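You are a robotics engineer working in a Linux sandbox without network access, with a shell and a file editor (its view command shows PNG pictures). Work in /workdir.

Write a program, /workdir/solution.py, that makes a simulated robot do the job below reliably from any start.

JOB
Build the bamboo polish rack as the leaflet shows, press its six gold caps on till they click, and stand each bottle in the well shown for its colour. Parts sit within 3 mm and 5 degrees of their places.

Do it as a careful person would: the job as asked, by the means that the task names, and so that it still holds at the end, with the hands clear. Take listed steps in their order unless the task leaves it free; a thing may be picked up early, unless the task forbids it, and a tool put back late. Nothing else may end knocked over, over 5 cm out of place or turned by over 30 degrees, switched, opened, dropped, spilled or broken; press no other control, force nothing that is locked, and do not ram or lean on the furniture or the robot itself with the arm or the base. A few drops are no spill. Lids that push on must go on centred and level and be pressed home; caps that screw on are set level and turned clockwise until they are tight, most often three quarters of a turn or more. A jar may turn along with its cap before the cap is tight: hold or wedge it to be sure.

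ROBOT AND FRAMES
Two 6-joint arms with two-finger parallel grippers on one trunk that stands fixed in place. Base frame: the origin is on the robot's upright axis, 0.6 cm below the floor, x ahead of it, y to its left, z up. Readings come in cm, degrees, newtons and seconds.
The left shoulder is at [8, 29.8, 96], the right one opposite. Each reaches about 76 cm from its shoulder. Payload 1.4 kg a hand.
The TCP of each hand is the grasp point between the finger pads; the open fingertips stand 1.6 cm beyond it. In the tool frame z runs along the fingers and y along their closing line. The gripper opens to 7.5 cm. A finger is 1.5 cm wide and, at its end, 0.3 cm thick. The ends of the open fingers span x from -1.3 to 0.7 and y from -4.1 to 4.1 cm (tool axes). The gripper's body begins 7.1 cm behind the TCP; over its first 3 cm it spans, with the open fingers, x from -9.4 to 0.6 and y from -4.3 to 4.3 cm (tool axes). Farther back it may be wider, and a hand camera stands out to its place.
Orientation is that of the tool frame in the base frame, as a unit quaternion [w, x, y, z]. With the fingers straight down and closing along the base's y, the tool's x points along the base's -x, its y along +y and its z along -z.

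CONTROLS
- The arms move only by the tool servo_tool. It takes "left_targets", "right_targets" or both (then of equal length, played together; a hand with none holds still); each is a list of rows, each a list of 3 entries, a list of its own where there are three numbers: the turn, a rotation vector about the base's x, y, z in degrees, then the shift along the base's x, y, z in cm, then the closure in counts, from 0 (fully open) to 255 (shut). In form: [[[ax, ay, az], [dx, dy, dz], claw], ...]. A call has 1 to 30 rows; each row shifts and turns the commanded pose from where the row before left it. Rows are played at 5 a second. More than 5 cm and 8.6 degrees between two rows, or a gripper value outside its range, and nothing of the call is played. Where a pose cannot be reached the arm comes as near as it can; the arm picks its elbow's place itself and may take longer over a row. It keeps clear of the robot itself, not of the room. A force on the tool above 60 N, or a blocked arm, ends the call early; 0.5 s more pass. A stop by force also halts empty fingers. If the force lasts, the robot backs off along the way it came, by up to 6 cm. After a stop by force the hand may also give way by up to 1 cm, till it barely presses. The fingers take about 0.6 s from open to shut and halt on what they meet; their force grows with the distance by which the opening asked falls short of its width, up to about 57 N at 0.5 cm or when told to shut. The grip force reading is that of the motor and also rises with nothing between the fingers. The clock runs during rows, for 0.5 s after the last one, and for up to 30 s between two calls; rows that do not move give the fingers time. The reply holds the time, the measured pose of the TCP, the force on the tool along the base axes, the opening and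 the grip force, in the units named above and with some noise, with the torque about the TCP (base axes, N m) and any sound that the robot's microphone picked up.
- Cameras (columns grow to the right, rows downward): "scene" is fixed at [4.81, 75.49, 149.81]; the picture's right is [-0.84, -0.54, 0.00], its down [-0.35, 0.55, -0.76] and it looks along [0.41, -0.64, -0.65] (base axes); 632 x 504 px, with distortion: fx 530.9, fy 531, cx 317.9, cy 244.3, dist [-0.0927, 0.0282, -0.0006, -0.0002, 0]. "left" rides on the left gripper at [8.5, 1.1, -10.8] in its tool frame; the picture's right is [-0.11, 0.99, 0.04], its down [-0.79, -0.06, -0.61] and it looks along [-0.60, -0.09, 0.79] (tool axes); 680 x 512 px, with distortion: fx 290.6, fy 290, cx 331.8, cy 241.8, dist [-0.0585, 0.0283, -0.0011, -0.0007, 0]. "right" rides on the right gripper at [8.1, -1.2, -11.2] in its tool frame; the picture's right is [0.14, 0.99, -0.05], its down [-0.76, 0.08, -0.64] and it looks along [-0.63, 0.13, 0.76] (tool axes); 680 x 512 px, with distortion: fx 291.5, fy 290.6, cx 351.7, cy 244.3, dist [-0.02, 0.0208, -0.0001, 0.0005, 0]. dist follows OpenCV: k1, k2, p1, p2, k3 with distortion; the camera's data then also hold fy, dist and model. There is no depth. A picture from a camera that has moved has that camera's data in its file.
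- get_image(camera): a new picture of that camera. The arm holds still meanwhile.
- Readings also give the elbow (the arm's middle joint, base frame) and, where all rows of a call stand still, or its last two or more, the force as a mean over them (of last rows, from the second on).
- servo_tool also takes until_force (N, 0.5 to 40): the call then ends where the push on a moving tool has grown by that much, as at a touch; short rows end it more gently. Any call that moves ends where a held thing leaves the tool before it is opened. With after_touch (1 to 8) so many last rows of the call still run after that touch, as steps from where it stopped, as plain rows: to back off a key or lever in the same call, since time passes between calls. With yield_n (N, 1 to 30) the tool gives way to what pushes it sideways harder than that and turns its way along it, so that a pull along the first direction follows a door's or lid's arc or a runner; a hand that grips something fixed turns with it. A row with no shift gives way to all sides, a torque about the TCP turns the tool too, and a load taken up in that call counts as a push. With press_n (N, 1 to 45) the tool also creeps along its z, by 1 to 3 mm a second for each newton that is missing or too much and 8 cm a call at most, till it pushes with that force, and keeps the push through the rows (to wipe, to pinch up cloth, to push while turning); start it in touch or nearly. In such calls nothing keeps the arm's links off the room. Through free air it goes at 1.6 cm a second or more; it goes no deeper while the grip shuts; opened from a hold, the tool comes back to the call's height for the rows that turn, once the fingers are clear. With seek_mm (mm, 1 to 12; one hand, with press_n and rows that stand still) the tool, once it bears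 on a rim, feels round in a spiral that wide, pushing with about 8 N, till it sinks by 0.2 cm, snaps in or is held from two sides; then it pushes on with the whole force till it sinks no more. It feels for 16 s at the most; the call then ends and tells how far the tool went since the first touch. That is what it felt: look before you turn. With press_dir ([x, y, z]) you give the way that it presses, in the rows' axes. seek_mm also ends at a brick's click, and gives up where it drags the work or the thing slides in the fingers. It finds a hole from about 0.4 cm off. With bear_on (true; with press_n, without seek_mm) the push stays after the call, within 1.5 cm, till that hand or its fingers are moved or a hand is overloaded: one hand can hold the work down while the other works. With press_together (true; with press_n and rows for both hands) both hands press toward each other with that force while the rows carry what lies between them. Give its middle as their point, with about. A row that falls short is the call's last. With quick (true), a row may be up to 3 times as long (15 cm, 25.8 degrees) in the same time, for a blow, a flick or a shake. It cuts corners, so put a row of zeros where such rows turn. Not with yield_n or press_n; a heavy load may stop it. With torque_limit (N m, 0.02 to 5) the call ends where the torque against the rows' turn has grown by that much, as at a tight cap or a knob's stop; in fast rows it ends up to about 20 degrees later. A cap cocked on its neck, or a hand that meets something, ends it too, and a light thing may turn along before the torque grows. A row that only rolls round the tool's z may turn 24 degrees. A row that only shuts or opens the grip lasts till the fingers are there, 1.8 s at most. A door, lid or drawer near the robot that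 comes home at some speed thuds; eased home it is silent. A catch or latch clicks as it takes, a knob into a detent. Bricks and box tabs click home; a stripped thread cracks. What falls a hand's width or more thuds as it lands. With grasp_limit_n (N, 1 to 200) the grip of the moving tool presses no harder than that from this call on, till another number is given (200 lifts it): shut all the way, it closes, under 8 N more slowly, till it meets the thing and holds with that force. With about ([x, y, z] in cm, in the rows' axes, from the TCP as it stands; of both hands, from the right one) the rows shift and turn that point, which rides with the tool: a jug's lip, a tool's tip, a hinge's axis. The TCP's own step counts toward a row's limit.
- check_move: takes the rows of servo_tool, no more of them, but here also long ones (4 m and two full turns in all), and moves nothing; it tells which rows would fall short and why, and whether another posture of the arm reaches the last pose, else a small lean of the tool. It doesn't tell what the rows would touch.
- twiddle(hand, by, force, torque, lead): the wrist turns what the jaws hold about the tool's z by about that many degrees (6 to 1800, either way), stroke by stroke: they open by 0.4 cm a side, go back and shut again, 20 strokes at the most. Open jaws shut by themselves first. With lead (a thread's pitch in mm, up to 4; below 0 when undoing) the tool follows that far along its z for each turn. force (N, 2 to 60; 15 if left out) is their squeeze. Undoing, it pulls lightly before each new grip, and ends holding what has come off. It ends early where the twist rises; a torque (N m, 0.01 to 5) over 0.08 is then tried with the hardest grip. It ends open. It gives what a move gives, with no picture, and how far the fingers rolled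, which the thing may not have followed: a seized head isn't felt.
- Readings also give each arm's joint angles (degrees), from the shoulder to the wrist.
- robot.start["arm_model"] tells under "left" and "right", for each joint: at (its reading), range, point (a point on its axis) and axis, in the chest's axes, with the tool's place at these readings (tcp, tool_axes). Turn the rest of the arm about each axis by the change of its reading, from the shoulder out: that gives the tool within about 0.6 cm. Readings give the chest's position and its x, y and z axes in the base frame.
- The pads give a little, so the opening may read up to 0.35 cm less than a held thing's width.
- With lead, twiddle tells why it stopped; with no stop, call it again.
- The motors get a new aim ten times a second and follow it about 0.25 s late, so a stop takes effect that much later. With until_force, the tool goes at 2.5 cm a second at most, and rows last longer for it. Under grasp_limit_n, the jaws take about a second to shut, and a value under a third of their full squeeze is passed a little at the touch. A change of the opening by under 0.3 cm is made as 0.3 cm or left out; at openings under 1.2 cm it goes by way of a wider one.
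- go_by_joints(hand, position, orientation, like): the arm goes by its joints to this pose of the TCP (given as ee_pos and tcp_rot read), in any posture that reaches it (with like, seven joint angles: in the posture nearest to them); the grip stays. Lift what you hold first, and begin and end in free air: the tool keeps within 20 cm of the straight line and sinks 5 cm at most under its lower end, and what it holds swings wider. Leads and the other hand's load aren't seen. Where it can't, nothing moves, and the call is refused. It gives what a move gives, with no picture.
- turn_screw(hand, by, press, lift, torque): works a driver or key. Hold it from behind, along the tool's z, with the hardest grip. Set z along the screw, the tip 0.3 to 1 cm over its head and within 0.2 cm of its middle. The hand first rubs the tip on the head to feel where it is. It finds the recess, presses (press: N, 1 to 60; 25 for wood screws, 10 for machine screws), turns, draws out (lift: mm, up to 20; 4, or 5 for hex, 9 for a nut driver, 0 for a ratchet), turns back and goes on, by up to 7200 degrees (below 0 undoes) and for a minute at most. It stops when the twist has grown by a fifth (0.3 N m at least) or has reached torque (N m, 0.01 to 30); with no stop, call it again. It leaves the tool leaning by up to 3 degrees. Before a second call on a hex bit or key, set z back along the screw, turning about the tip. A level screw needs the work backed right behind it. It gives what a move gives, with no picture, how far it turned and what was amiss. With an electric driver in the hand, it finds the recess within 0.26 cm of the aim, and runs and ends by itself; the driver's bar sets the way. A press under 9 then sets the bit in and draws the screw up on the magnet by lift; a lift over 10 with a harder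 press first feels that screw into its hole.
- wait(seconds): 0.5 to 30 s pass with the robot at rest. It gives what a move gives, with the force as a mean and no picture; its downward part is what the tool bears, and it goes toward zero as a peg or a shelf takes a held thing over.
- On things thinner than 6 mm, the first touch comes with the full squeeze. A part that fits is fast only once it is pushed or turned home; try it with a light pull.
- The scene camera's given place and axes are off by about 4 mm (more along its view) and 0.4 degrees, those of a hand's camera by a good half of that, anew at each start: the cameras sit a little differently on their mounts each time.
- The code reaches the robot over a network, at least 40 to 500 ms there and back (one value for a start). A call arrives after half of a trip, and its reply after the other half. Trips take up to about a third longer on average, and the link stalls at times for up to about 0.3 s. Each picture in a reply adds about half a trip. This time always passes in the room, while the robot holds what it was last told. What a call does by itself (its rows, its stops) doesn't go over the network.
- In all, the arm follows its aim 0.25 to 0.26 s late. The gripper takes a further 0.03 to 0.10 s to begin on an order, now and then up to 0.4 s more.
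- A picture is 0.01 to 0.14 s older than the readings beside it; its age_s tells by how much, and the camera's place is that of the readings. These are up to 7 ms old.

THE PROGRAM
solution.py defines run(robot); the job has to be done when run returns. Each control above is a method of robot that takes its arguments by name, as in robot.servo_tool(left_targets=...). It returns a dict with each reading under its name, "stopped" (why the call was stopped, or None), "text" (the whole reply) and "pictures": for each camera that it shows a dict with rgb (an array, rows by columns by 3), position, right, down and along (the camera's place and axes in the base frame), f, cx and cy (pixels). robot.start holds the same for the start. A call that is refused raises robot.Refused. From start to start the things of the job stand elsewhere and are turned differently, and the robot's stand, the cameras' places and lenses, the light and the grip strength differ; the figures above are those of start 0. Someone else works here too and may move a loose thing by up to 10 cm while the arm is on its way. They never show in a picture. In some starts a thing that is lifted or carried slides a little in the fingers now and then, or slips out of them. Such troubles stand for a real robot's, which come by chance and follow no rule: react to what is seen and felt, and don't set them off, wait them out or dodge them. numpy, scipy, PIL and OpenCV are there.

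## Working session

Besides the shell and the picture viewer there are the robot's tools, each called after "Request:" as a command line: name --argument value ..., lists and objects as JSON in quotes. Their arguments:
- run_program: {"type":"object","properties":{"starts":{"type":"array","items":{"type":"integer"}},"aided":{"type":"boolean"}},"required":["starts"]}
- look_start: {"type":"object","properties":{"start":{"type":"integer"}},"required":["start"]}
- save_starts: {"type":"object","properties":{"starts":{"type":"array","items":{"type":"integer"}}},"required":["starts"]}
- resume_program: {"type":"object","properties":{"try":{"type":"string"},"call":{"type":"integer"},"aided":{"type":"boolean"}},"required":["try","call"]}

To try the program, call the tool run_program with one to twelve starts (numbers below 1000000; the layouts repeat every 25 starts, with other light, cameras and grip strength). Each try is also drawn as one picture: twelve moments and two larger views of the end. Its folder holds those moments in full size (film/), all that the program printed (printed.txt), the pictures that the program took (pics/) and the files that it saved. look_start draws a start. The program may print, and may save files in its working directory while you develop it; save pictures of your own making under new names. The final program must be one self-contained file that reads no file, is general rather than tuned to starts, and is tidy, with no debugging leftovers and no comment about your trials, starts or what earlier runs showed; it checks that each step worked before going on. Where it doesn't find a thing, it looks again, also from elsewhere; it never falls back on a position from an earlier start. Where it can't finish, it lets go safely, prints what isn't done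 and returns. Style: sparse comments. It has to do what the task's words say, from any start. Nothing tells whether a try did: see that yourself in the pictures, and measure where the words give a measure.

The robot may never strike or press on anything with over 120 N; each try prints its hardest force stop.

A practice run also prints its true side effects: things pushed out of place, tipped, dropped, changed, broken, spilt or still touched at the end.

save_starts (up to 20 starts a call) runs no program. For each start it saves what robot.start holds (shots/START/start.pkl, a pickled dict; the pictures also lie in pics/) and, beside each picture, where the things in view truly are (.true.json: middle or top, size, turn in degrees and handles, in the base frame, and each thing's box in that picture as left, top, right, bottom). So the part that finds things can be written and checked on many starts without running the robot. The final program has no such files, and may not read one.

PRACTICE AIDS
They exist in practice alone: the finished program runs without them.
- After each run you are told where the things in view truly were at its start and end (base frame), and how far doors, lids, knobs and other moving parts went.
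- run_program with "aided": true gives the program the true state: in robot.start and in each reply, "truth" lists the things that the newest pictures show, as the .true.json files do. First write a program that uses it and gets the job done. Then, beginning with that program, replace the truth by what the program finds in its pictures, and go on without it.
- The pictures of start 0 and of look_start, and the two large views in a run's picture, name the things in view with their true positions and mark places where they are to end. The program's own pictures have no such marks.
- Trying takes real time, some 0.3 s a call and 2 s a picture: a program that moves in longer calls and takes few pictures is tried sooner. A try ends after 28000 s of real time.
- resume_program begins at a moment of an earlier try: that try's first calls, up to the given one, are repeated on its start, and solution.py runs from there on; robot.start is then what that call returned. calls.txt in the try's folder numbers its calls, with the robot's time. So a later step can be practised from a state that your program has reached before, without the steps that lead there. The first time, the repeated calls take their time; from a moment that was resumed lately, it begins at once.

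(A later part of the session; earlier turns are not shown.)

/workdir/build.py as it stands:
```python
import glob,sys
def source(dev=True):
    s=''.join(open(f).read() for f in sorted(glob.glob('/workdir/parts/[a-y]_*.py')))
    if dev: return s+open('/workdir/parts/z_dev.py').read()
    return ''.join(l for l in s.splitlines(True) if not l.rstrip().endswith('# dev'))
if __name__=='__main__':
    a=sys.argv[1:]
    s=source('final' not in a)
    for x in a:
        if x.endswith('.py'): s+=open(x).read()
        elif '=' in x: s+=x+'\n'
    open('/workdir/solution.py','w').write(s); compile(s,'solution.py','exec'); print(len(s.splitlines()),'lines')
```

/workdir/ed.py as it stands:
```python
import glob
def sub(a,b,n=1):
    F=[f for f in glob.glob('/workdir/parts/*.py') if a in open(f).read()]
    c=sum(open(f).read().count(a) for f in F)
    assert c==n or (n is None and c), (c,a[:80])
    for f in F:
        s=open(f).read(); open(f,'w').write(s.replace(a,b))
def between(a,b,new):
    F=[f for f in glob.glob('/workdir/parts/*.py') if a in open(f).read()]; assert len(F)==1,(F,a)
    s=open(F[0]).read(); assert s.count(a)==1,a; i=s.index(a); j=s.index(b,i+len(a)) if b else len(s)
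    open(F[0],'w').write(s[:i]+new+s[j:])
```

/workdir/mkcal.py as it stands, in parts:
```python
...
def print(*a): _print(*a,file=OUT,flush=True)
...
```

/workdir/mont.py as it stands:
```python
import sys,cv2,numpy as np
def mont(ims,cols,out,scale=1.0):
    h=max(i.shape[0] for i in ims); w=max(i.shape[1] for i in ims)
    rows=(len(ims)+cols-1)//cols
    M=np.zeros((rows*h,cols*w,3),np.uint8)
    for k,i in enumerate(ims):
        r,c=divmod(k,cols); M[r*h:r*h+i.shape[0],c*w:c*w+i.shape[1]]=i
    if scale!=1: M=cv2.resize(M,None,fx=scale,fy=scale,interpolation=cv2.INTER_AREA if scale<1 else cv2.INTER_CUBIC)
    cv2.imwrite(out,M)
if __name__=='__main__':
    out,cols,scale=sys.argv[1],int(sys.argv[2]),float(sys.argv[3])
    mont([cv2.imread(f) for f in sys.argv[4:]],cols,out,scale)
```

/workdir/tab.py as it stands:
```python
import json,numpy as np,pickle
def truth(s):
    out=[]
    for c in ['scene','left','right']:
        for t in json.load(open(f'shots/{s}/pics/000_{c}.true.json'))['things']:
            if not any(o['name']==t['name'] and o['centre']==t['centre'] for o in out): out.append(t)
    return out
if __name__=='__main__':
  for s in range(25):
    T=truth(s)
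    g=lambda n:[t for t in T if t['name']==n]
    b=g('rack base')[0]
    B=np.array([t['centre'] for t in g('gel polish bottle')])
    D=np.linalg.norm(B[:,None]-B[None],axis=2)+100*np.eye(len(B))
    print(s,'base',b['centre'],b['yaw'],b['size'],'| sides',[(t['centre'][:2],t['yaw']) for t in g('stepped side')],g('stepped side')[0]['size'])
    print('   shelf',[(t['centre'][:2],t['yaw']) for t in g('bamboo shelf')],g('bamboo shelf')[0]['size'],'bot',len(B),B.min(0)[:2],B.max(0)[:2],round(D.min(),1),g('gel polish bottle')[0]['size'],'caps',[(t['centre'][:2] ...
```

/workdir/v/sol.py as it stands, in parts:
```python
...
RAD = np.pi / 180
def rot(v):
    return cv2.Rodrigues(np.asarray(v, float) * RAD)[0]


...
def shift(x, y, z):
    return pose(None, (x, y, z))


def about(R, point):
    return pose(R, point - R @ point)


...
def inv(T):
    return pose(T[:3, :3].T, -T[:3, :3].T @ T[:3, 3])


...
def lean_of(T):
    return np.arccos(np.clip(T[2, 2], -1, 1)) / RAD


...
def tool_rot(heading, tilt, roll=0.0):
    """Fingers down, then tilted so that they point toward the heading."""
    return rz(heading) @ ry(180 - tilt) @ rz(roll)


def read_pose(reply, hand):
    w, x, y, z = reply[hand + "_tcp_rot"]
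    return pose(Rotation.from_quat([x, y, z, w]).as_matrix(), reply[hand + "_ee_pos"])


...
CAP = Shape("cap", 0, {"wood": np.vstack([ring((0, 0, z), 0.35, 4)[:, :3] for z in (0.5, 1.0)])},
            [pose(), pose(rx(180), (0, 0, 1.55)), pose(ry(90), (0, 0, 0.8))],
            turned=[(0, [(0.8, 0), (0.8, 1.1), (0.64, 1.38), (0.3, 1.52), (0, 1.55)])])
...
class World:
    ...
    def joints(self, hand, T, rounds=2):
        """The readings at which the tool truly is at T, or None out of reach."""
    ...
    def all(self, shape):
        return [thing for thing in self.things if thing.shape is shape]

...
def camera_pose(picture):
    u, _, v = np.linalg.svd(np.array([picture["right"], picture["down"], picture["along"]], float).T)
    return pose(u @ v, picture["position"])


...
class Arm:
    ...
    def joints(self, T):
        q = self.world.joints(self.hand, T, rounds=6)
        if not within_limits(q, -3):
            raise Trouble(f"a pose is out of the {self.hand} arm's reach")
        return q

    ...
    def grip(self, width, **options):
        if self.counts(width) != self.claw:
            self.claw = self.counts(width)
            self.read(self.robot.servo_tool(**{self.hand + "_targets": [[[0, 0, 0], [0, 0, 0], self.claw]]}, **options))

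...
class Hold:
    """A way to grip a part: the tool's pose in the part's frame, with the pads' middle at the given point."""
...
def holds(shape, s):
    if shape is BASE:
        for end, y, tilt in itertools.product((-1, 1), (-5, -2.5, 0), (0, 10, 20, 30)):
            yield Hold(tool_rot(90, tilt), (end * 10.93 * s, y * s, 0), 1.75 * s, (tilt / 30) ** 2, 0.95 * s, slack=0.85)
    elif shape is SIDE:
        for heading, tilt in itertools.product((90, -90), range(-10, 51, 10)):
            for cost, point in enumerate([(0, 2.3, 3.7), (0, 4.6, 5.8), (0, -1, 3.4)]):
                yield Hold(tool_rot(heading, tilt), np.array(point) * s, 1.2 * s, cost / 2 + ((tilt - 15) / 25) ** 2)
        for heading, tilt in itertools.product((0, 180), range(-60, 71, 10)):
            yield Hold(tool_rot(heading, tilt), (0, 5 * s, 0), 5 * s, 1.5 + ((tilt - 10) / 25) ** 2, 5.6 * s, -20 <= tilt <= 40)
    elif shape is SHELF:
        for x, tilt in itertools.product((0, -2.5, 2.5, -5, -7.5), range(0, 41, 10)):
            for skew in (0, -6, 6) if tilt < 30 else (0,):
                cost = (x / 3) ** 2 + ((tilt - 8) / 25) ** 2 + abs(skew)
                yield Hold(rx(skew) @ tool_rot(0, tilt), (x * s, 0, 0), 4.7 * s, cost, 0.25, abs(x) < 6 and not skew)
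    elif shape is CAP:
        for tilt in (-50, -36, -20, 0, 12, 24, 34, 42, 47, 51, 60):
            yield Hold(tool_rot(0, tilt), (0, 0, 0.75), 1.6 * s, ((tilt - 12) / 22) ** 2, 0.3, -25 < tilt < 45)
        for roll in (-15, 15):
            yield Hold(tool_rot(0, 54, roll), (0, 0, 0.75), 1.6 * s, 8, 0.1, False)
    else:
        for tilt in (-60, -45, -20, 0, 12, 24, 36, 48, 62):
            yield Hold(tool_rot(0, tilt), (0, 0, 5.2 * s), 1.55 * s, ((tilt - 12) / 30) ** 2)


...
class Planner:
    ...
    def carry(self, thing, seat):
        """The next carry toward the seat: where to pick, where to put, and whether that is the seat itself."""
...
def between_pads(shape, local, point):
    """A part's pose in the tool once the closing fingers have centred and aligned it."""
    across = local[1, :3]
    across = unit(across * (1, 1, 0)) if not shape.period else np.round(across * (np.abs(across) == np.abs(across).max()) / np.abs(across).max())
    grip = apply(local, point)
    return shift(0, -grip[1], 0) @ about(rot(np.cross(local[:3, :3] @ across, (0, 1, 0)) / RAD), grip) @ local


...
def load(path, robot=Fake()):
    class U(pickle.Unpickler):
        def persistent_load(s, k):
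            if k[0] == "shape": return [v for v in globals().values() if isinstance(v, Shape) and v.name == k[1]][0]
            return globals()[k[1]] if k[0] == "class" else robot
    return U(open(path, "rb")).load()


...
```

View /workdir/v/m.png

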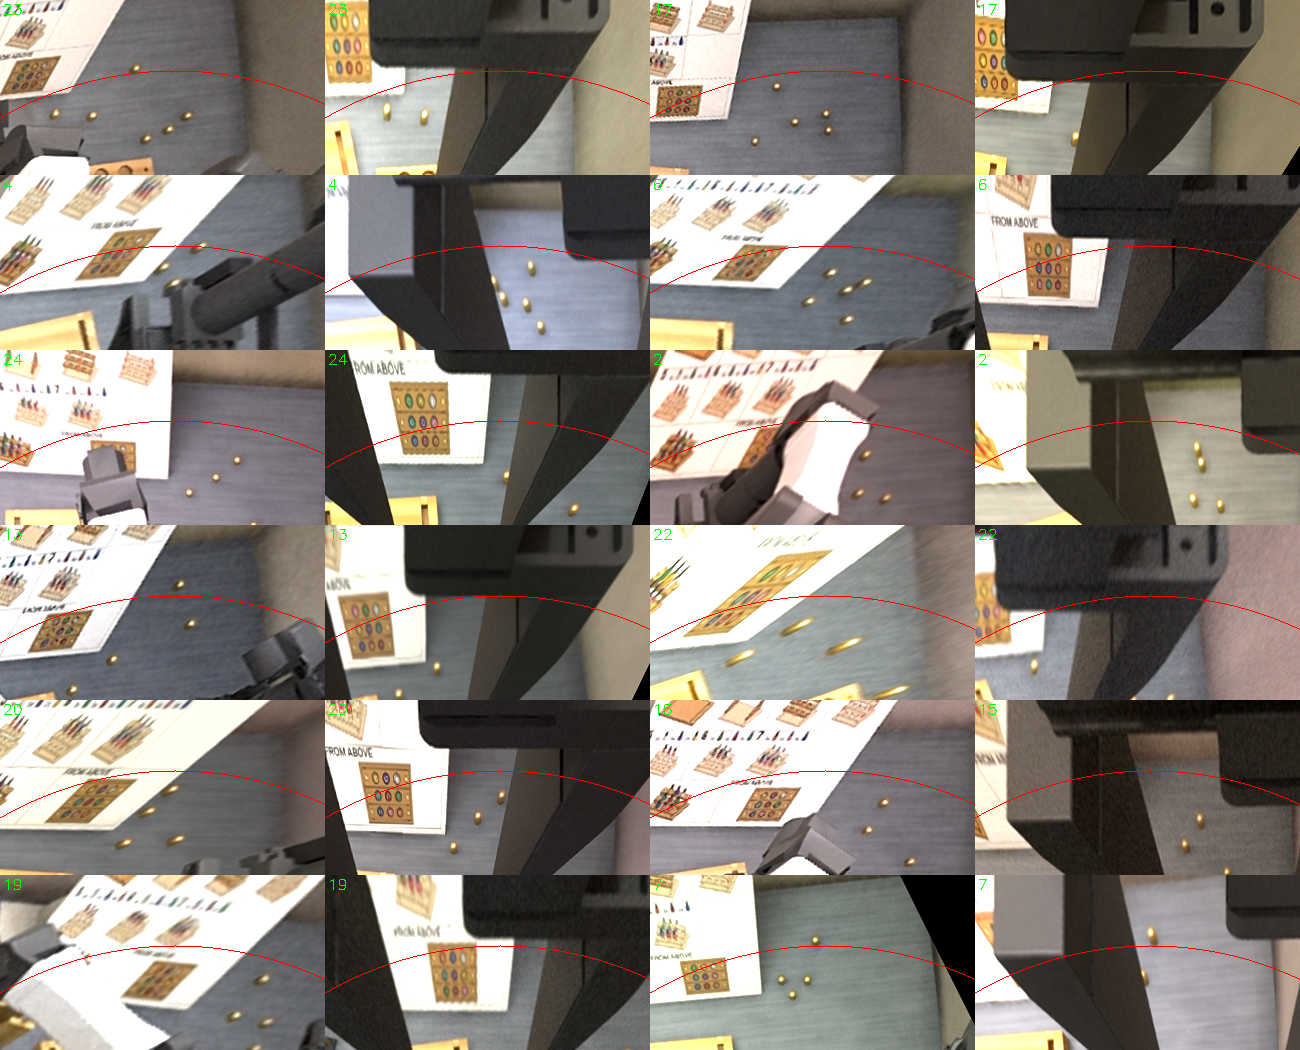

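```bash
cd /workdir
cat > e1.py <<'E'
from ed import *
sub('''        for roll in (-15, 15):
            yield Hold(tool_rot(0, 54, roll), (0, 0, 0.75), 1.6 * s, 8, 0.1, False)
''','''        # At full stretch the hand lies so flat that only a roll keeps its camera off the table.
        for tilt, roll, side in itertools.product((52, 54, 56, 58, 60, 62), (6, 14, 21, 27, 33, 38), (-1, 1)):
            if abs(50 + roll / 4 - tilt) < 4:
                yield Hold(tool_rot(0, tilt, side * roll), (-0.1, 0, 0.75), 1.6 * s + roll / 200, 5 + roll / 5, 0.05, False, 0.9)
''')
sub('''    return shift(0, -grip[1], 0) @ about(rot(np.cross(local[:3, :3] @ across, (0, 1, 0)) / RAD), grip) @ local''',
'''    turn = np.cross(local[:3, :3] @ across, (0, 1, 0)) / RAD
    return shift(0, -grip[1], 0) @ about(rot(turn * (np.linalg.norm(turn) < (4 if shape is CAP else 20))), grip) @ local''')
E
python3 e1.py; cat > t38.py <<'E'
from lib import *
B=np.array([(inv(read_pose(st,'right'))@camera_pose(st['pictures']['right']))[:3,3] for st in (pickle.load(open(f,'rb')) for f in glob.glob('shots/*/start.pkl'))]); print(B.min(0),B.max(0))
for r in ('042_start0','042_start18'):
    job,=load(glob.glob(f'runs/{r}/state/*end.pkl')[0]); p=job.planner; w=job.world; cap=w.all(CAP)[0]; print(w.brackets['right'][:3,3])
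    for c in w.all(CAP)[1:]: c.lost=True
    for R in (68,69,70,71,71.5,72,72.5,73,73.5):
        t=time.time(); cap.local=shift(6+R,-30,0)
        try: a,b,f=p.carry(cap,shift(44,-10,8)); print(R,round(180-lean_of(a.hold.tool)),a.hold.cost,a.hold.point,round(a.cost,1),w.joints('right',a.T@a.hold.tool),b.T[:2,3],round(time.time()-t,1))
        except Trouble as e: print(R,e)
E
python3 t38.py
```

```text
[  7.68  -1.37 -11.15] [  9.04  -0.28 -10.54]
[  8.27  -1.25 -11.13]
68 47 2.53099173553719 [0.   0.   1.15] 0.2 [ 0.61 75.07 42.46 12.93  2.81  3.11] [ 48. -36.] 1.6
69 51 3.1425619834710745 [0.   0.   1.14] 0.1 [ 0.62 74.73 45.81  5.9   2.83  3.1 ] [ 48. -36.] 1.6
70 51 3.1425619834710745 [0.   0.   1.14] 0.7 [ 0.54 79.99 34.97 11.4   2.8   3.04] [ 48. -36.] 1.5
71 54 6.2 [-0.1   0.    0.99] 1.7 [ 1.02 80.56 36.29  6.52  3.2  -2.68] [ 48. -36.] 3.9
71.5 56 9.2 [-0.1   0.    1.24] 0.5 [  2.17  79.71  39.45   2.24   4.15 -17.04] [ 44. -36.] 3.1
72 56 9.2 [-0.1   0.    1.24] 1.2 [  1.99  84.29  29.97   7.01   4.06 -17.18] [ 48. -36.] 1.6
72.5 58 10.4 [-0.1   0.    1.34] 1.0 [  2.48  83.22  33.85   2.25   4.49 -22.95] [ 48. -36.] 1.8
73 60 11.6 [-0.1   0.    1.42] 1.1 [ -0.55  81.75  38.58  -2.03 -11.13 -38.18] [44. -6.] 2.2
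73.5 62 11.6 [-0.1   0.    1.43] 1.7 [ -0.66  82.78  38.1   -4.63 -11.49 -37.75] [ 58. -32.] 3.2
[  8.25  -0.65 -11.15]
68 51 3.1425619834710745 [0.   0.   1.14] 0.4 [-0.47 78.91 39.04 12.93 -1.3   1.65] [ 56. -36.] 1.4
69 51 3.1425619834710745 [0.   0.   1.14] 1.0 [-0.39 82.7  30.49 17.39 -1.24  1.7 ] [ 56. -36.] 1.4
70 54 6.2 [-0.1   0.    0.99] 1.5 [ 0.06 83.63 31.1  12.85 -0.88 -4.03] [ 56. -36.] 1.8
71 56 7.8 [-0.1   0.    1.13] 2.0 [  0.68  85.89  27.48  12.08  -0.36 -11.69] [ 56. -36.] 1.7
71.5 56 9.2 [-0.1   0.    1.24] 2.1 [  1.22  88.3   22.12  14.85   0.08 -18.4 ] [ 56. -36.] 1.3
72 58 9.2 [-0.1   0.    1.24] 3.0 [  1.21  88.66  22.96  11.67   0.1  -18.44] [ 56. -36.] 2.0
72.5 60 10.4 [-0.1   0.    1.34] 3.2 [  1.6   88.89  24.32   8.12   0.47 -24.28] [ 56. -36.] 2.1
73 62 11.6 [-0.1   0.    1.42] 3.0 [ -1.59  88.59  26.75   5.03 -15.58 -39.06] [ 56. -36.] 2.0
73.5 62 12.6 [-0.1   0.    1.49] 3.0 [ -1.29  90.57  22.66   6.99 -15.32 -43.91] [ 56. -36.] 1.3
```

```bash
cd /workdir && ls && wc -l parts/*.py && cat build.py x_job.py
```

```text
build.py
e1.py
ed.py
lg
lib.py
log.sh
mkcal.py
mont.py
off.py
ov.py
parts
pics
runs
shots
solution.py
src
start0
t1.py
t10.py
t11.py
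t12.py
t13.py
t14.py
t15.py
t16.py
t17.py
t18.py
t19.py
t2.py
t20.py
t21.py
t22.py
t23.py
t24.py
t25.py
t26.py
t27.py
t28.py
t29.py
t3.py
t30.py
t31.py
t32.py
t33.py
t34.py
t35.py
t36.py
t37.py
t38.py
t39.py
t4.py
t5.py
t6.py
t7.py
t8.py
t9.py
tab.py
v
x_cal.py
x_job.py
x_press.py
x_survey.py
   213 parts/a_math.py
   136 parts/b_shapes.py
   121 parts/c_view.py
   441 parts/d_world.py
    92 parts/e_leaflet.py
   219 parts/f_arm.py
   211 parts/g_survey.py
   227 parts/h_plan.py
   104 parts/i_fit.py
   249 parts/j_job.py
    75 parts/z_dev.py
  2088 total
import glob,sys
def source(dev=True):
    s=''.join(open(f).read() for f in sorted(glob.glob('/workdir/parts/[a-y]_*.py')))
    if dev: return s+open('/workdir/parts/z_dev.py').read()
    return ''.join(l for l in s.splitlines(True) if not l.rstrip().endswith('# dev'))
if __name__=='__main__':
    a=sys.argv[1:]
    s=source('final' not in a)
    for x in a:
        if x.endswith('.py'): s+=open(x).read()
        elif '=' in x: s+=x+'\n'
    open('/workdir/solution.py','w').write(s); compile(s,'solution.py','exec'); print(len(s.splitlines()),'lines')
STATE = None; STOP = None
def run(robot):
    DEV['stop'] = STOP
    try:
        if STATE:
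            robot = Recorder(robot, int(os.path.basename(STATE).split('_')[0])); job = load('/workdir/runs/' + STATE, robot)[0]
            job.planner.kept_free = []
        else:
            robot = Recorder(robot); job = Job(robot)
        job.build()
    except Exception: note(traceback.format_exc()); print('FAIL')
    keep('end', job)
    note('time', time.time() - DEV['t0'], time.process_time())
```

```bash
cd /workdir && cat parts/a_math.py parts/b_shapes.py parts/c_view.py
```

```text
"""Builds the bamboo polish rack, clicks its caps on and fills its wells as the leaflet shows.

Units are cm, degrees and newtons. The world frame is the base frame lowered to the table top.
"""
import itertools

import cv2
import numpy as np
from scipy import ndimage
from scipy.optimize import linear_sum_assignment
from scipy.spatial import cKDTree
from scipy.spatial.transform import Rotation


# ---------------------------------------------------------------- geometry

UP = np.array([0.0, 0.0, 1.0])
RAD = np.pi / 180


def rot(v):
    return cv2.Rodrigues(np.asarray(v, float) * RAD)[0]


def rotvec(R):
    return Rotation.from_matrix(R).as_rotvec() / RAD


def rx(a):
    c, s = np.cos(a * RAD), np.sin(a * RAD)
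    return np.array([[1, 0, 0], [0, c, -s], [0, s, c]])


def ry(a):
    c, s = np.cos(a * RAD), np.sin(a * RAD)
    return np.array([[c, 0, s], [0, 1, 0], [-s, 0, c]])


def rz(a):
    c, s = np.cos(a * RAD), np.sin(a * RAD)
    return np.array([[c, -s, 0], [s, c, 0], [0, 0, 1]])


def pose(R=None, p=(0, 0, 0)):
    T = np.eye(4)
    if R is not None:
        T[:3, :3] = R
    T[:3, 3] = p
    return T


def shift(x, y, z):
    return pose(None, (x, y, z))


def about(R, point):
    return pose(R, point - R @ point)


def raised(T, height):
    return shift(0, 0, height) @ T


def inv(T):
    return pose(T[:3, :3].T, -T[:3, :3].T @ T[:3, 3])


def apply(T, points):
    return np.asarray(points, float) @ T[:3, :3].T + T[:3, 3]


def apply_all(poses, points):
    return points @ poses[:, :3, :3].transpose(0, 2, 1) + poses[:, None, :3, 3]


def unit(v):
    v = np.asarray(v, float)
    return v / (np.linalg.norm(v, axis=-1, keepdims=True) + 1e-12)


def wrap(angle, period=360.0):
    return (angle + period / 2) % period - period / 2


def yaw_of(T):
    return np.arctan2(T[1, 0], T[0, 0]) / RAD


def lean_of(T):
    return np.arccos(np.clip(T[2, 2], -1, 1)) / RAD


def nudge(twist):
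    """The pose for a small motion: rotation vector, then shift."""
    return pose(rot(twist[:3]), twist[3:])


def nudges(twists):
    poses = np.tile(np.eye(4), (len(twists), 1, 1))
    poses[:, :3, :3] = Rotation.from_rotvec(twists[:, :3] * RAD).as_matrix()
    poses[:, :3, 3] = twists[:, 3:]
    return poses


def twist_of(T):
    return np.r_[rotvec(T[:3, :3]), T[:3, 3]]


def adjoint(T):
    """Turns a twist in the frame T into the same motion in the frame that T is given in."""
    R, (x, y, z) = T[:3, :3], T[:3, 3]
    A = np.zeros((6, 6))
    A[:3, :3] = A[3:, 3:] = R
    A[3:, :3] = RAD * np.array([[0, -z, y], [z, 0, -x], [-y, x, 0]]) @ R
    return A


def blend(A, B, share):
    return A @ nudge(twist_of(inv(A) @ B) * share)


def distance_to_line(points, a, b):
    along = np.clip((points - a) @ (b - a) / ((b - a) @ (b - a)), 0, 1)
    return np.linalg.norm(points - a - along[:, None] * (b - a), axis=1)


def lattice(*axes):
    return np.stack(np.meshgrid(*axes, indexing="ij"), -1).reshape(-1, len(axes)).astype(float)


# ---------------------------------------------------------------- arm kinematics

SIGN = {"left": 1.0, "right": -1.0}
UPPER_ARM, FOREARM, WRIST, HAND, HAND_OFFSET, ELBOW_BEND = 26.4, 25.23, 7.39, 16.66, 4.42, 13.76
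LOW_LIMIT = np.array([-100, -40, 22, -86, -85, -115.0])
HIGH_LIMIT = np.array([100, 110, 165, 86, 85, 115.0])
BODY_BALLS = np.array([(x, side * y, z, radius) for side in (-1, 1)
                       for x, y, z, radius in [(0.2, 3.8, 0.5, 1.8), (-3, 2.3, -5.9, 5.9), (8.9, 1.2, -11.8, 1.9), (-4.4, 1, -18, 5)]])


def mount_of(hand):
    return np.array([6.0, 30.0 * SIGN[hand], 96.0])


def links(hand, q):
    """Frames of upper arm, forearm, wrist, hand and tool; q is azimuth, shoulder, elbow, pitch, yaw, roll."""
    upper = pose(rz(q[0]), mount_of(hand)) @ pose(ry(q[1]), (2.0, 0, 0))
    fore = upper @ pose(ry(q[2] - ELBOW_BEND), (0, 0, UPPER_ARM))
    wrist = fore @ pose(ry(q[3] + ELBOW_BEND), (0, 0, FOREARM))
    palm = wrist @ pose(rx(q[4]) @ rz(q[5]), (0, 0, WRIST))
    return upper, fore, wrist, palm, palm @ shift(HAND_OFFSET, 0, HAND)


def fk(hand, q):
    return links(hand, q)[-1]


def jacobian(hand, q):
    """The twist about the arm's mount that a degree of each joint gives the tool."""
    upper, fore, wrist, palm, _ = np.array(links(hand, q))[:, :3]
    axes = np.array([UP, upper[:, 1], fore[:, 1], wrist[:, 1], wrist[:, 0], palm[:, 2]])
    points = np.array([mount_of(hand), upper[:, 3], fore[:, 3], wrist[:, 3], palm[:, 3], palm[:, 3]]) - mount_of(hand)
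    return np.hstack([axes, np.cross(points, axes) * RAD]).T


def ik(hand, T):
    w = apply(T, (-HAND_OFFSET, 0, -HAND)) - mount_of(hand)
    azimuth = np.arctan2(w[1], w[0]) / RAD
    M = rz(-azimuth) @ T[:3, :3]
    pitch = np.arctan2(M[0, 2], M[2, 2]) % (2 * np.pi)
    r, z = np.hypot(w[0], w[1]) - 2.0 - WRIST * np.sin(pitch), w[2] - WRIST * np.cos(pitch)
    cosine = (r * r + z * z - UPPER_ARM ** 2 - FOREARM ** 2) / (2 * UPPER_ARM * FOREARM)
    if abs(cosine) >= 1:
        return None
    bend = np.arccos(cosine)
    shoulder = (np.arctan2(r, z) - np.arctan2(FOREARM * np.sin(bend), UPPER_ARM + FOREARM * cosine)) / RAD
    elbow = bend / RAD + ELBOW_BEND
    return np.array([azimuth, shoulder, elbow, pitch / RAD - shoulder - elbow,
                     np.arcsin(np.clip(-M[1, 2], -1, 1)) / RAD, np.arctan2(M[1, 0], M[1, 1]) / RAD])


def within_limits(q, margin=0.0):
    return q is not None and np.minimum(q - LOW_LIMIT, HIGH_LIMIT - q).min() > margin


def body_gap(q):
    """Room between the hand and the robot's trunk, its own arm and the parked one, less the controller's margins."""
    upper, fore, _, _, tool = links("left", q)
    points, mount = apply(tool, BODY_BALLS[:, :3]), mount_of("left")
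    x, y, z = (points - mount).T
    trunk = np.linalg.norm(np.maximum([x - 9.8, np.abs(z + 13.9) - 3.1], 0), axis=0)
    parked = np.linalg.norm(np.maximum([x - 27, 55.5 - np.abs(y), -1 - z], 0), axis=0)
    column = distance_to_line(points, mount - 12 * UP, mount + 0.6 * UP) - 5.6
    own = distance_to_line(points, upper[:3, 3], fore[:3, 3]) - 3
    return (np.min([trunk, parked, column, own], 0) - BODY_BALLS[:, 3]).min()


def gravity_load(q):
    """Torque of the arm's own weight on the shoulder, elbow, pitch and yaw joints, in kg m."""
    upper, fore, pitch, yaw = np.array([q[1], q[1] + q[2] - ELBOW_BEND, q[1] + q[2] + q[3], q[4]]) * RAD
    wrist = 0.144 * np.sin(pitch)
    elbow = wrist + 0.505 * np.sin(fore)
    return np.array([elbow + 0.845 * np.sin(upper), elbow, wrist, 0.08 * np.sin(yaw) * np.cos(pitch)])


def tool_rot(heading, tilt, roll=0.0):
    """Fingers down, then tilted so that they point toward the heading."""
    return rz(heading) @ ry(180 - tilt) @ rz(roll)


def read_pose(reply, hand):
    w, x, y, z = reply[hand + "_tcp_rot"]
    return pose(Rotation.from_quat([x, y, z, w]).as_matrix(), reply[hand + "_ee_pos"])


# ---------------------------------------------------------------- the parts, at their nominal size

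BASE_TOP, SLOT_FLOOR, SLOT_X = 1.7, 0.7, 9.4
ROW_Y, STEP_TOP, PEG_HEIGHT, PEG_RADIUS = (-5.0, 0.0, 5.0), (2.8, 5.4, 8.0), 1.95, 0.3
SHELF_TOP, WELL_FLOOR, WELL_X = 1.2, 0.4, (-5.0, 0.0, 5.0)
CAP_TOP, BOTTLE_RADIUS = 1.55, 1.45
HOLDER_TOP = 0.5
PAD, FINGERTIPS = 1.0, np.array([0.05, 0, 1.6])


def line(a, b):
    a, b = np.array(a, float), np.array(b, float)
    count = max(2, int(np.linalg.norm(b - a) / 0.7))
    along = (np.arange(count)[:, None] + 0.5) / count * 0.92 + 0.04
    return np.hstack([a + along * (b - a), np.tile(unit(b - a), (count, 1))])


def loop(corners):
    return np.vstack([line(a, b) for a, b in zip(corners, np.roll(corners, 1, 0))])


def prism(corners, depth):
    corners = np.array(corners, float)
    return np.vstack([loop(corners), loop(corners + depth)] + [line(c, c + depth) for c in corners])


def oblong(half_x, half_y, z=0.0, x=0.0):
    return [(x - half_x, -half_y, z), (x + half_x, -half_y, z), (x + half_x, half_y, z), (x - half_x, half_y, z)]


def ring(centre, radius, count):
    a = np.arange(count) * 2 * np.pi / count
    return np.c_[np.array(centre) + radius * np.c_[np.cos(a), np.sin(a), 0 * a], -np.sin(a), np.cos(a), 0 * a]


class Shape:
    """A kind of part: boxes and turned pieces, its sharp edges, inner points by paint, and the ways it can rest."""

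    def __init__(self, name, period, core, rests, boxes=(), turned=(), edges=()):
        self.name, self.period, self.core, self.rests = name, period, core, rests
        self.edges = np.vstack([np.zeros((0, 6)), *edges])
        self.turned = [(np.array([0, y, 0.0]), np.array(profile)) for y, profile in turned]
        solids = [(*low, *high, False) for low, high in boxes]
        for (_, y, _), profile in self.turned:
            r = profile[:, 0].max()
            solids.append((-r, y - r, profile[0, 1], r, y + r, profile[-1, 1], True))
        solids = np.array(solids, float)
        self.centres, self.halves = (solids[:, :3] + solids[:, 3:6]) / 2, (solids[:, 3:6] - solids[:, :3]) / 2
        self.is_round = solids[:, 6] > 0
        self.hulls = [lattice(*zip(low, high)) for low, high in boxes]
        self.hulls += [np.vstack([ring(foot + UP * z, r, 8)[:, :3] for r, z in profile]) for foot, profile in self.turned]
        self.skin = np.vstack(self.hulls + [self.edges[::2, :3]])
        self.middle = (self.skin.min(0) + self.skin.max(0)) / 2
        self.radius = np.linalg.norm(self.skin - self.middle, axis=1).max()

    def outline(self, eye):
        """Points and tangents on the edges and on the silhouette as seen from the eye."""
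        found = [self.edges]
        for foot, profile in self.turned:
            sight = unit(eye - foot - UP * profile[:, 1].mean())
            across = unit([-sight[1], sight[0] + 1e-6, 0])
            k = np.diff(profile[:, 1]).argmax()
            for side in (-across, across):
                found.append(line(*(foot + r * side + z * UP for r, z in profile[k:k + 2])))
            count = int(3 + 4 * profile[k, 0]) if len(self.turned) > 1 else 11
            a = (np.arange(2 * count)[:, None] + 0.5) * np.pi / count
            out = np.cos(a) * across + np.sin(a) * np.cross(sight, across)
            flat = np.hypot(out[:, 0], out[:, 1])
            r, z = profile[(np.c_[flat, out[:, 2]] @ profile.T).argmax(1)].T
            found.append(np.c_[foot + np.c_[out[:, :2] * (r / flat)[:, None], z], np.cross(out, sight)])
        found = np.vstack(found)
        return found[:, :3], found[:, 3:]

    def blocks(self, points, eye):
        """Which points have this shape between them and the eye."""
        start = points[:, None] - self.centres
        way = (eye - points)[:, None] + 1e-9
        halves = self.halves - np.where(self.is_round, 0.15 * self.halves[:, 0], 0.03)[:, None]
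        halves[self.is_round, 2] -= 0.2 * self.halves[self.is_round, 0]
        a, b = (-halves - start) / way, (halves - start) / way
        enter, leave = np.maximum(np.minimum(a, b).max(2), 0), np.minimum(np.maximum(a, b).min(2), 1)
        nearest = np.clip(-(start * way)[..., :2].sum(2) / (way[..., :2] ** 2).sum(2), enter, leave)
        passes = np.linalg.norm((start + nearest[..., None] * way)[..., :2], axis=2) > halves[:, 0]
        return ((leave > enter) & ~(passes & self.is_round)).any(1)

    def distance(self, points):
        d = np.abs(points[:, None] - self.centres)
        d[:, self.is_round, 0] = np.hypot(d[:, self.is_round, 0], d[:, self.is_round, 1])
        d[:, self.is_round, 1] = 0
        d -= self.halves
        return (np.linalg.norm(np.maximum(d, 0), axis=2) + np.minimum(d.max(2), 0)).min(1)


def make_side():
    outline, boxes, pegs, core = [(-0.6, 7.5, 0), (-0.6, -7.5, 0)], [], [], []
    for y, top in zip(ROW_Y, STEP_TOP):
        outline += [(-0.6, y - 2.5, top), (-0.6, y + 2.5, top)]
        boxes.append(((-0.6, y - 2.5, 0), (0.6, 7.5, top)))
        pegs.append((y, [(PEG_RADIUS, top), (PEG_RADIUS, top + PEG_HEIGHT - 0.1), (PEG_RADIUS - 0.1, top + PEG_HEIGHT)]))
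        core += [(0, y + dy, z) for dy in (-2.2, -0.7, 0.7, 2.2) for z in np.arange(top - 0.3, 1, -2.2)]
        core.append((0, y, top + 1.6))
    lying = [pose(ry(a), (0, 0, 0.6)) for a in (-90, 90)]
    return Shape("side", 360, {"wood": np.array(core)}, [shift(0, 0, HOLDER_TOP), pose()] + lying,
                 boxes, pegs, [prism(outline, (1.2, 0, 0))])


SIDE = make_side()
BASE = Shape("base", 180, {"wood": lattice(np.linspace(-11.2, 11.2, 8), np.linspace(-8.4, 8.4, 6), [1.3])}, [pose()],
             [((-11.8, -9, 0), (11.8, 9, BASE_TOP))], (),
             [prism(oblong(11.8, 9), (0, 0, BASE_TOP))] + [loop(oblong(0.655, 7.56, BASE_TOP, x)) for x in (-SLOT_X, SLOT_X)])
SHELF = Shape("shelf", 180, {"wood": lattice(np.linspace(-10.4, 10.4, 12), (-2, 2), [0.8])}, [pose()],
              [((-10.8, -2.35, 0), (10.8, 2.35, SHELF_TOP))], (),
              [prism(oblong(10.8, 2.35), (0, 0, SHELF_TOP))] + [ring((x, 0, SHELF_TOP), 0.345, 8) for x in (-SLOT_X, SLOT_X)]
              + [ring((x, 0, SHELF_TOP), 1.515, 14) for x in WELL_X])
CAP = Shape("cap", 0, {"wood": np.vstack([ring((0, 0, z), 0.35, 4)[:, :3] for z in (0.5, 1.0)])},
            [pose(), pose(rx(180), (0, 0, 1.55)), pose(ry(90), (0, 0, 0.8))],
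            turned=[(0, [(0.8, 0), (0.8, 1.1), (0.64, 1.38), (0.3, 1.52), (0, 1.55)])])
BOTTLE = Shape("bottle", 0, {"dark": np.vstack([ring((0, 0, z), 0.35, 4)[:, :3] for z in (4.3, 5.1)]),
                             "colour": np.vstack([ring((0, 0, z), 1.0, 5)[:, :3] for z in (0.8, 2.0)])},
               [pose(), pose(ry(90), (0, 0, 1.4))],
               turned=[(0, [(1.25, 0), (1.4, 0.25), (1.4, 2.9), (1.2, 3.35), (0.8, 3.6)]), (0, [(0.8, 3.85), (0.7, 6.9)])],
               edges=[ring((0, 0, 6.95), 0.56, 8)])
HOLDER_RAILS = Shape("rails", 180, {}, [], [((-1.3, -5.0, -0.5), (1.3, 5.0, 1.1))])


def finger_pieces(width):
    """Convex pieces of the gripper in the tool frame."""
    levels = [(1.6, -0.5, 0.3), (-1.0, -2.3, 0.75), (-5.3, -7.1, 2.4), (-7.1, -8.6, 2.4)]
    pieces = []
    for side in (-1, 1):
        slices = [side * np.array([0, width / 2, 0]) + [(0.6, 0, z), (0.6, side * out, z), (far, 0, z), (far, side * out, z)]
                  for z, far, out in levels]
        pieces += [np.vstack(pair) for pair in zip(slices, slices[1:])]
    return pieces + [lattice((-9.4, 0.6), (-4.6, 4.6), (-6.2, -10.5))]


# ---------------------------------------------------------------- pictures

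class View:
    """One picture from a hand camera, with the joint readings that it was taken at."""

    def __init__(self, hand, picture, q, width):
        self.hand, self.q, self.width = hand, q, width
        self.focal = np.array([picture["f"], picture.get("fy", picture["f"])])
        self.centre = np.array([picture["cx"], picture["cy"]])
        self.dist = np.array(picture.get("dist", np.zeros(5)), float)
        self.rgb = np.asarray(picture["rgb"], np.uint8)
        self.size = np.array(self.rgb.shape[1::-1])
        self.play = np.zeros(6)
        self.pose = self.clear = self.barely_clear = self.grey = None
        self.cache = {}

    def project(self, points):
        """Pixels of points given in the camera's frame."""
        z = np.maximum(points[..., 2], 0.05)
        x, y = points[..., 0] / z, points[..., 1] / z
        r = np.minimum(x * x + y * y, 4)
        k1, k2, p1, p2 = self.dist[:4]
        gain = 1 + k1 * r + k2 * r * r + np.clip(2 * (p1 * y + p2 * x), -0.1, 0.1)
        return np.stack([x * gain + p2 * r, y * gain + p1 * r], -1) * self.focal + self.centre

    def pixels(self, points):
        return self.project(apply(inv(self.pose), points))

    def rays(self, uv):
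        camera = np.array([[self.focal[0], 0, self.centre[0]], [0, self.focal[1], self.centre[1]], [0, 0, 1]])
        flat = cv2.undistortPoints(np.asarray(uv, float).reshape(-1, 1, 2), camera, self.dist)[:, 0]
        return np.c_[flat, np.ones(len(flat))]

    def cover(self, hulls, grow):
        """Mask of convex pieces given in the camera's frame."""
        mask = np.zeros(self.rgb.shape[:2], np.uint8)
        for hull in hulls:
            if hull[:, 2].min() > 1:
                cv2.fillConvexPoly(mask, cv2.convexHull(self.project(hull).round().astype(np.int32)), 1)
        return cv2.dilate(mask, np.ones((2 * grow + 1, 2 * grow + 1), np.uint8)) > 0

    def hide_gripper(self, camera_in_tool):
        pieces = finger_pieces(self.width) + [lattice((-8, -0.5), (-4, 4), (-10, -14))]
        uncovered = ~self.cover([apply(inv(camera_in_tool), piece) for piece in pieces], 0)
        margin = cv2.distanceTransform(np.pad(uncovered[1:-1, 1:-1], 1).astype(np.uint8), cv2.DIST_C, 3)
        self.clear, self.barely_clear = margin > 4, margin > 1

    def at(self, image, uv, *layer):
        column, row = (np.clip(uv[..., k] + 0.5, 0, self.size[k] - 1).astype(int) for k in (0, 1))
        return image[(*layer, row, column)]

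    def kept(self, key, make):
        if key not in self.cache:
            self.cache[key] = make()
        return self.cache[key]

    def smooth(self):
        return self.kept("smooth", lambda: cv2.GaussianBlur(self.rgb.astype(np.float32), (0, 0), 0.7))

    def tones(self):
        """Logarithms of red to green, green to blue and brightness."""
        def make():
            r, g, b = cv2.split(np.log(self.smooth() + 4))
            return np.dstack([r - g, g - b, np.maximum(np.maximum(r, g), b)])
        return self.kept("tones", make)

    def paint(self, name):
        """1 where the picture shows that paint, -1 where it doesn't, 0 where the gripper is in the way."""
        def make():
            red, yellow, light = cv2.split(self.tones() - self.grey.astype(np.float32))
            tint = np.hypot(red, yellow)
            dark = (light < -0.6) & (tint < 0.25 - 0.15 * np.minimum(light + 1, 0))
            if name == "wood":
                match = (red > 0.03) & (red < 0.55) & (yellow > 0.2) & (red + yellow > 0.36) & (yellow > 0.9 * red)
            elif name == "dark":
                # From overhead, a bottle's coloured top hides its black cap.
                below = ring((0, 0, -100), 48, 24)[:, :3] @ self.pose[:3, :3]
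                return (2 * dark.astype(np.int8) - 1) * (self.clear & ~self.cover([np.maximum(below, (-999, -999, 5))], 0))
            elif name == "table":
                match = (tint < 0.13) & (light > -0.55) & (light < 0.35)
            else:
                match = ~dark
            return (2 * match.astype(np.int8) - 1) * self.clear
        return self.kept(name, make)

    def votes(self, name, points, mask):
        uv = self.pixels(points)
        return self.at(self.paint(name), uv).astype(int) * self.at(mask, uv)

    def edge_distances(self):
        """For six directions of an edge's normal, the distance to the nearest such edge."""
        def make():
            dx, dy = (cv2.Sobel(self.smooth(), cv2.CV_32F, *order) for order in ((1, 0), (0, 1)))
            rows, columns = np.nonzero(cv2.Canny(dx.astype(np.int16), dy.astype(np.int16), 35, 70, L2gradient=True))
            dx, dy = dx[rows, columns], dy[rows, columns]
            angle = np.arctan2(2 * (dx * dy).sum(1), (dx * dx - dy * dy).sum(1)) / 2 / RAD
            maps = np.ones((6, *self.rgb.shape[:2]), np.uint8)
            for k, layer in enumerate(maps):
                alike = np.abs(wrap(angle - 30 * k, 180)) < 27
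                layer[rows[alike], columns[alike]] = 0
                layer[:] = np.minimum(4 * cv2.distanceTransform(layer, cv2.DIST_L2, 3), 255)
            return maps
        return self.kept("edges", make)

    def find_edges(self, uv, normal, reach):
        """Offset along each normal to the most likely edge within reach, and whether there is one."""
        steps = np.arange(-np.ceil(reach.max()) - 1, np.ceil(reach.max()) + 1.01, 0.5)
        spots = uv[:, None] + steps[:, None] * normal[:, None]
        profile = 0
        for aside in (-1.2, 0, 1.2):
            spot = (spots + aside * (normal[:, None, ::-1] * (1, -1))).astype(np.float32)
            profile = profile + cv2.remap(self.smooth(), spot, None, cv2.INTER_CUBIC, borderMode=cv2.BORDER_REPLICATE) / 3
        slope = np.linalg.norm(profile[:, 2:] - profile[:, :-2], axis=2)
        before, here, after, steps = slope[:, :-2], slope[:, 1:-1], slope[:, 2:], steps[2:-2]
        peak = (here >= before) & (here > after) & (here > 6) & (np.abs(steps) <= reach[:, None])
        score = peak * np.minimum(here, 25) * np.exp(-0.5 * (steps / (0.6 * reach[:, None])) ** 2)
        best = np.arange(len(uv)), score.argmax(1)
        bend = np.minimum(before[best] - 2 * here[best] + after[best], -1e-6)
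        return steps[best[1]] + np.clip(0.25 * (before[best] - after[best]) / bend, -0.5, 0.5), score[best] > 0
```

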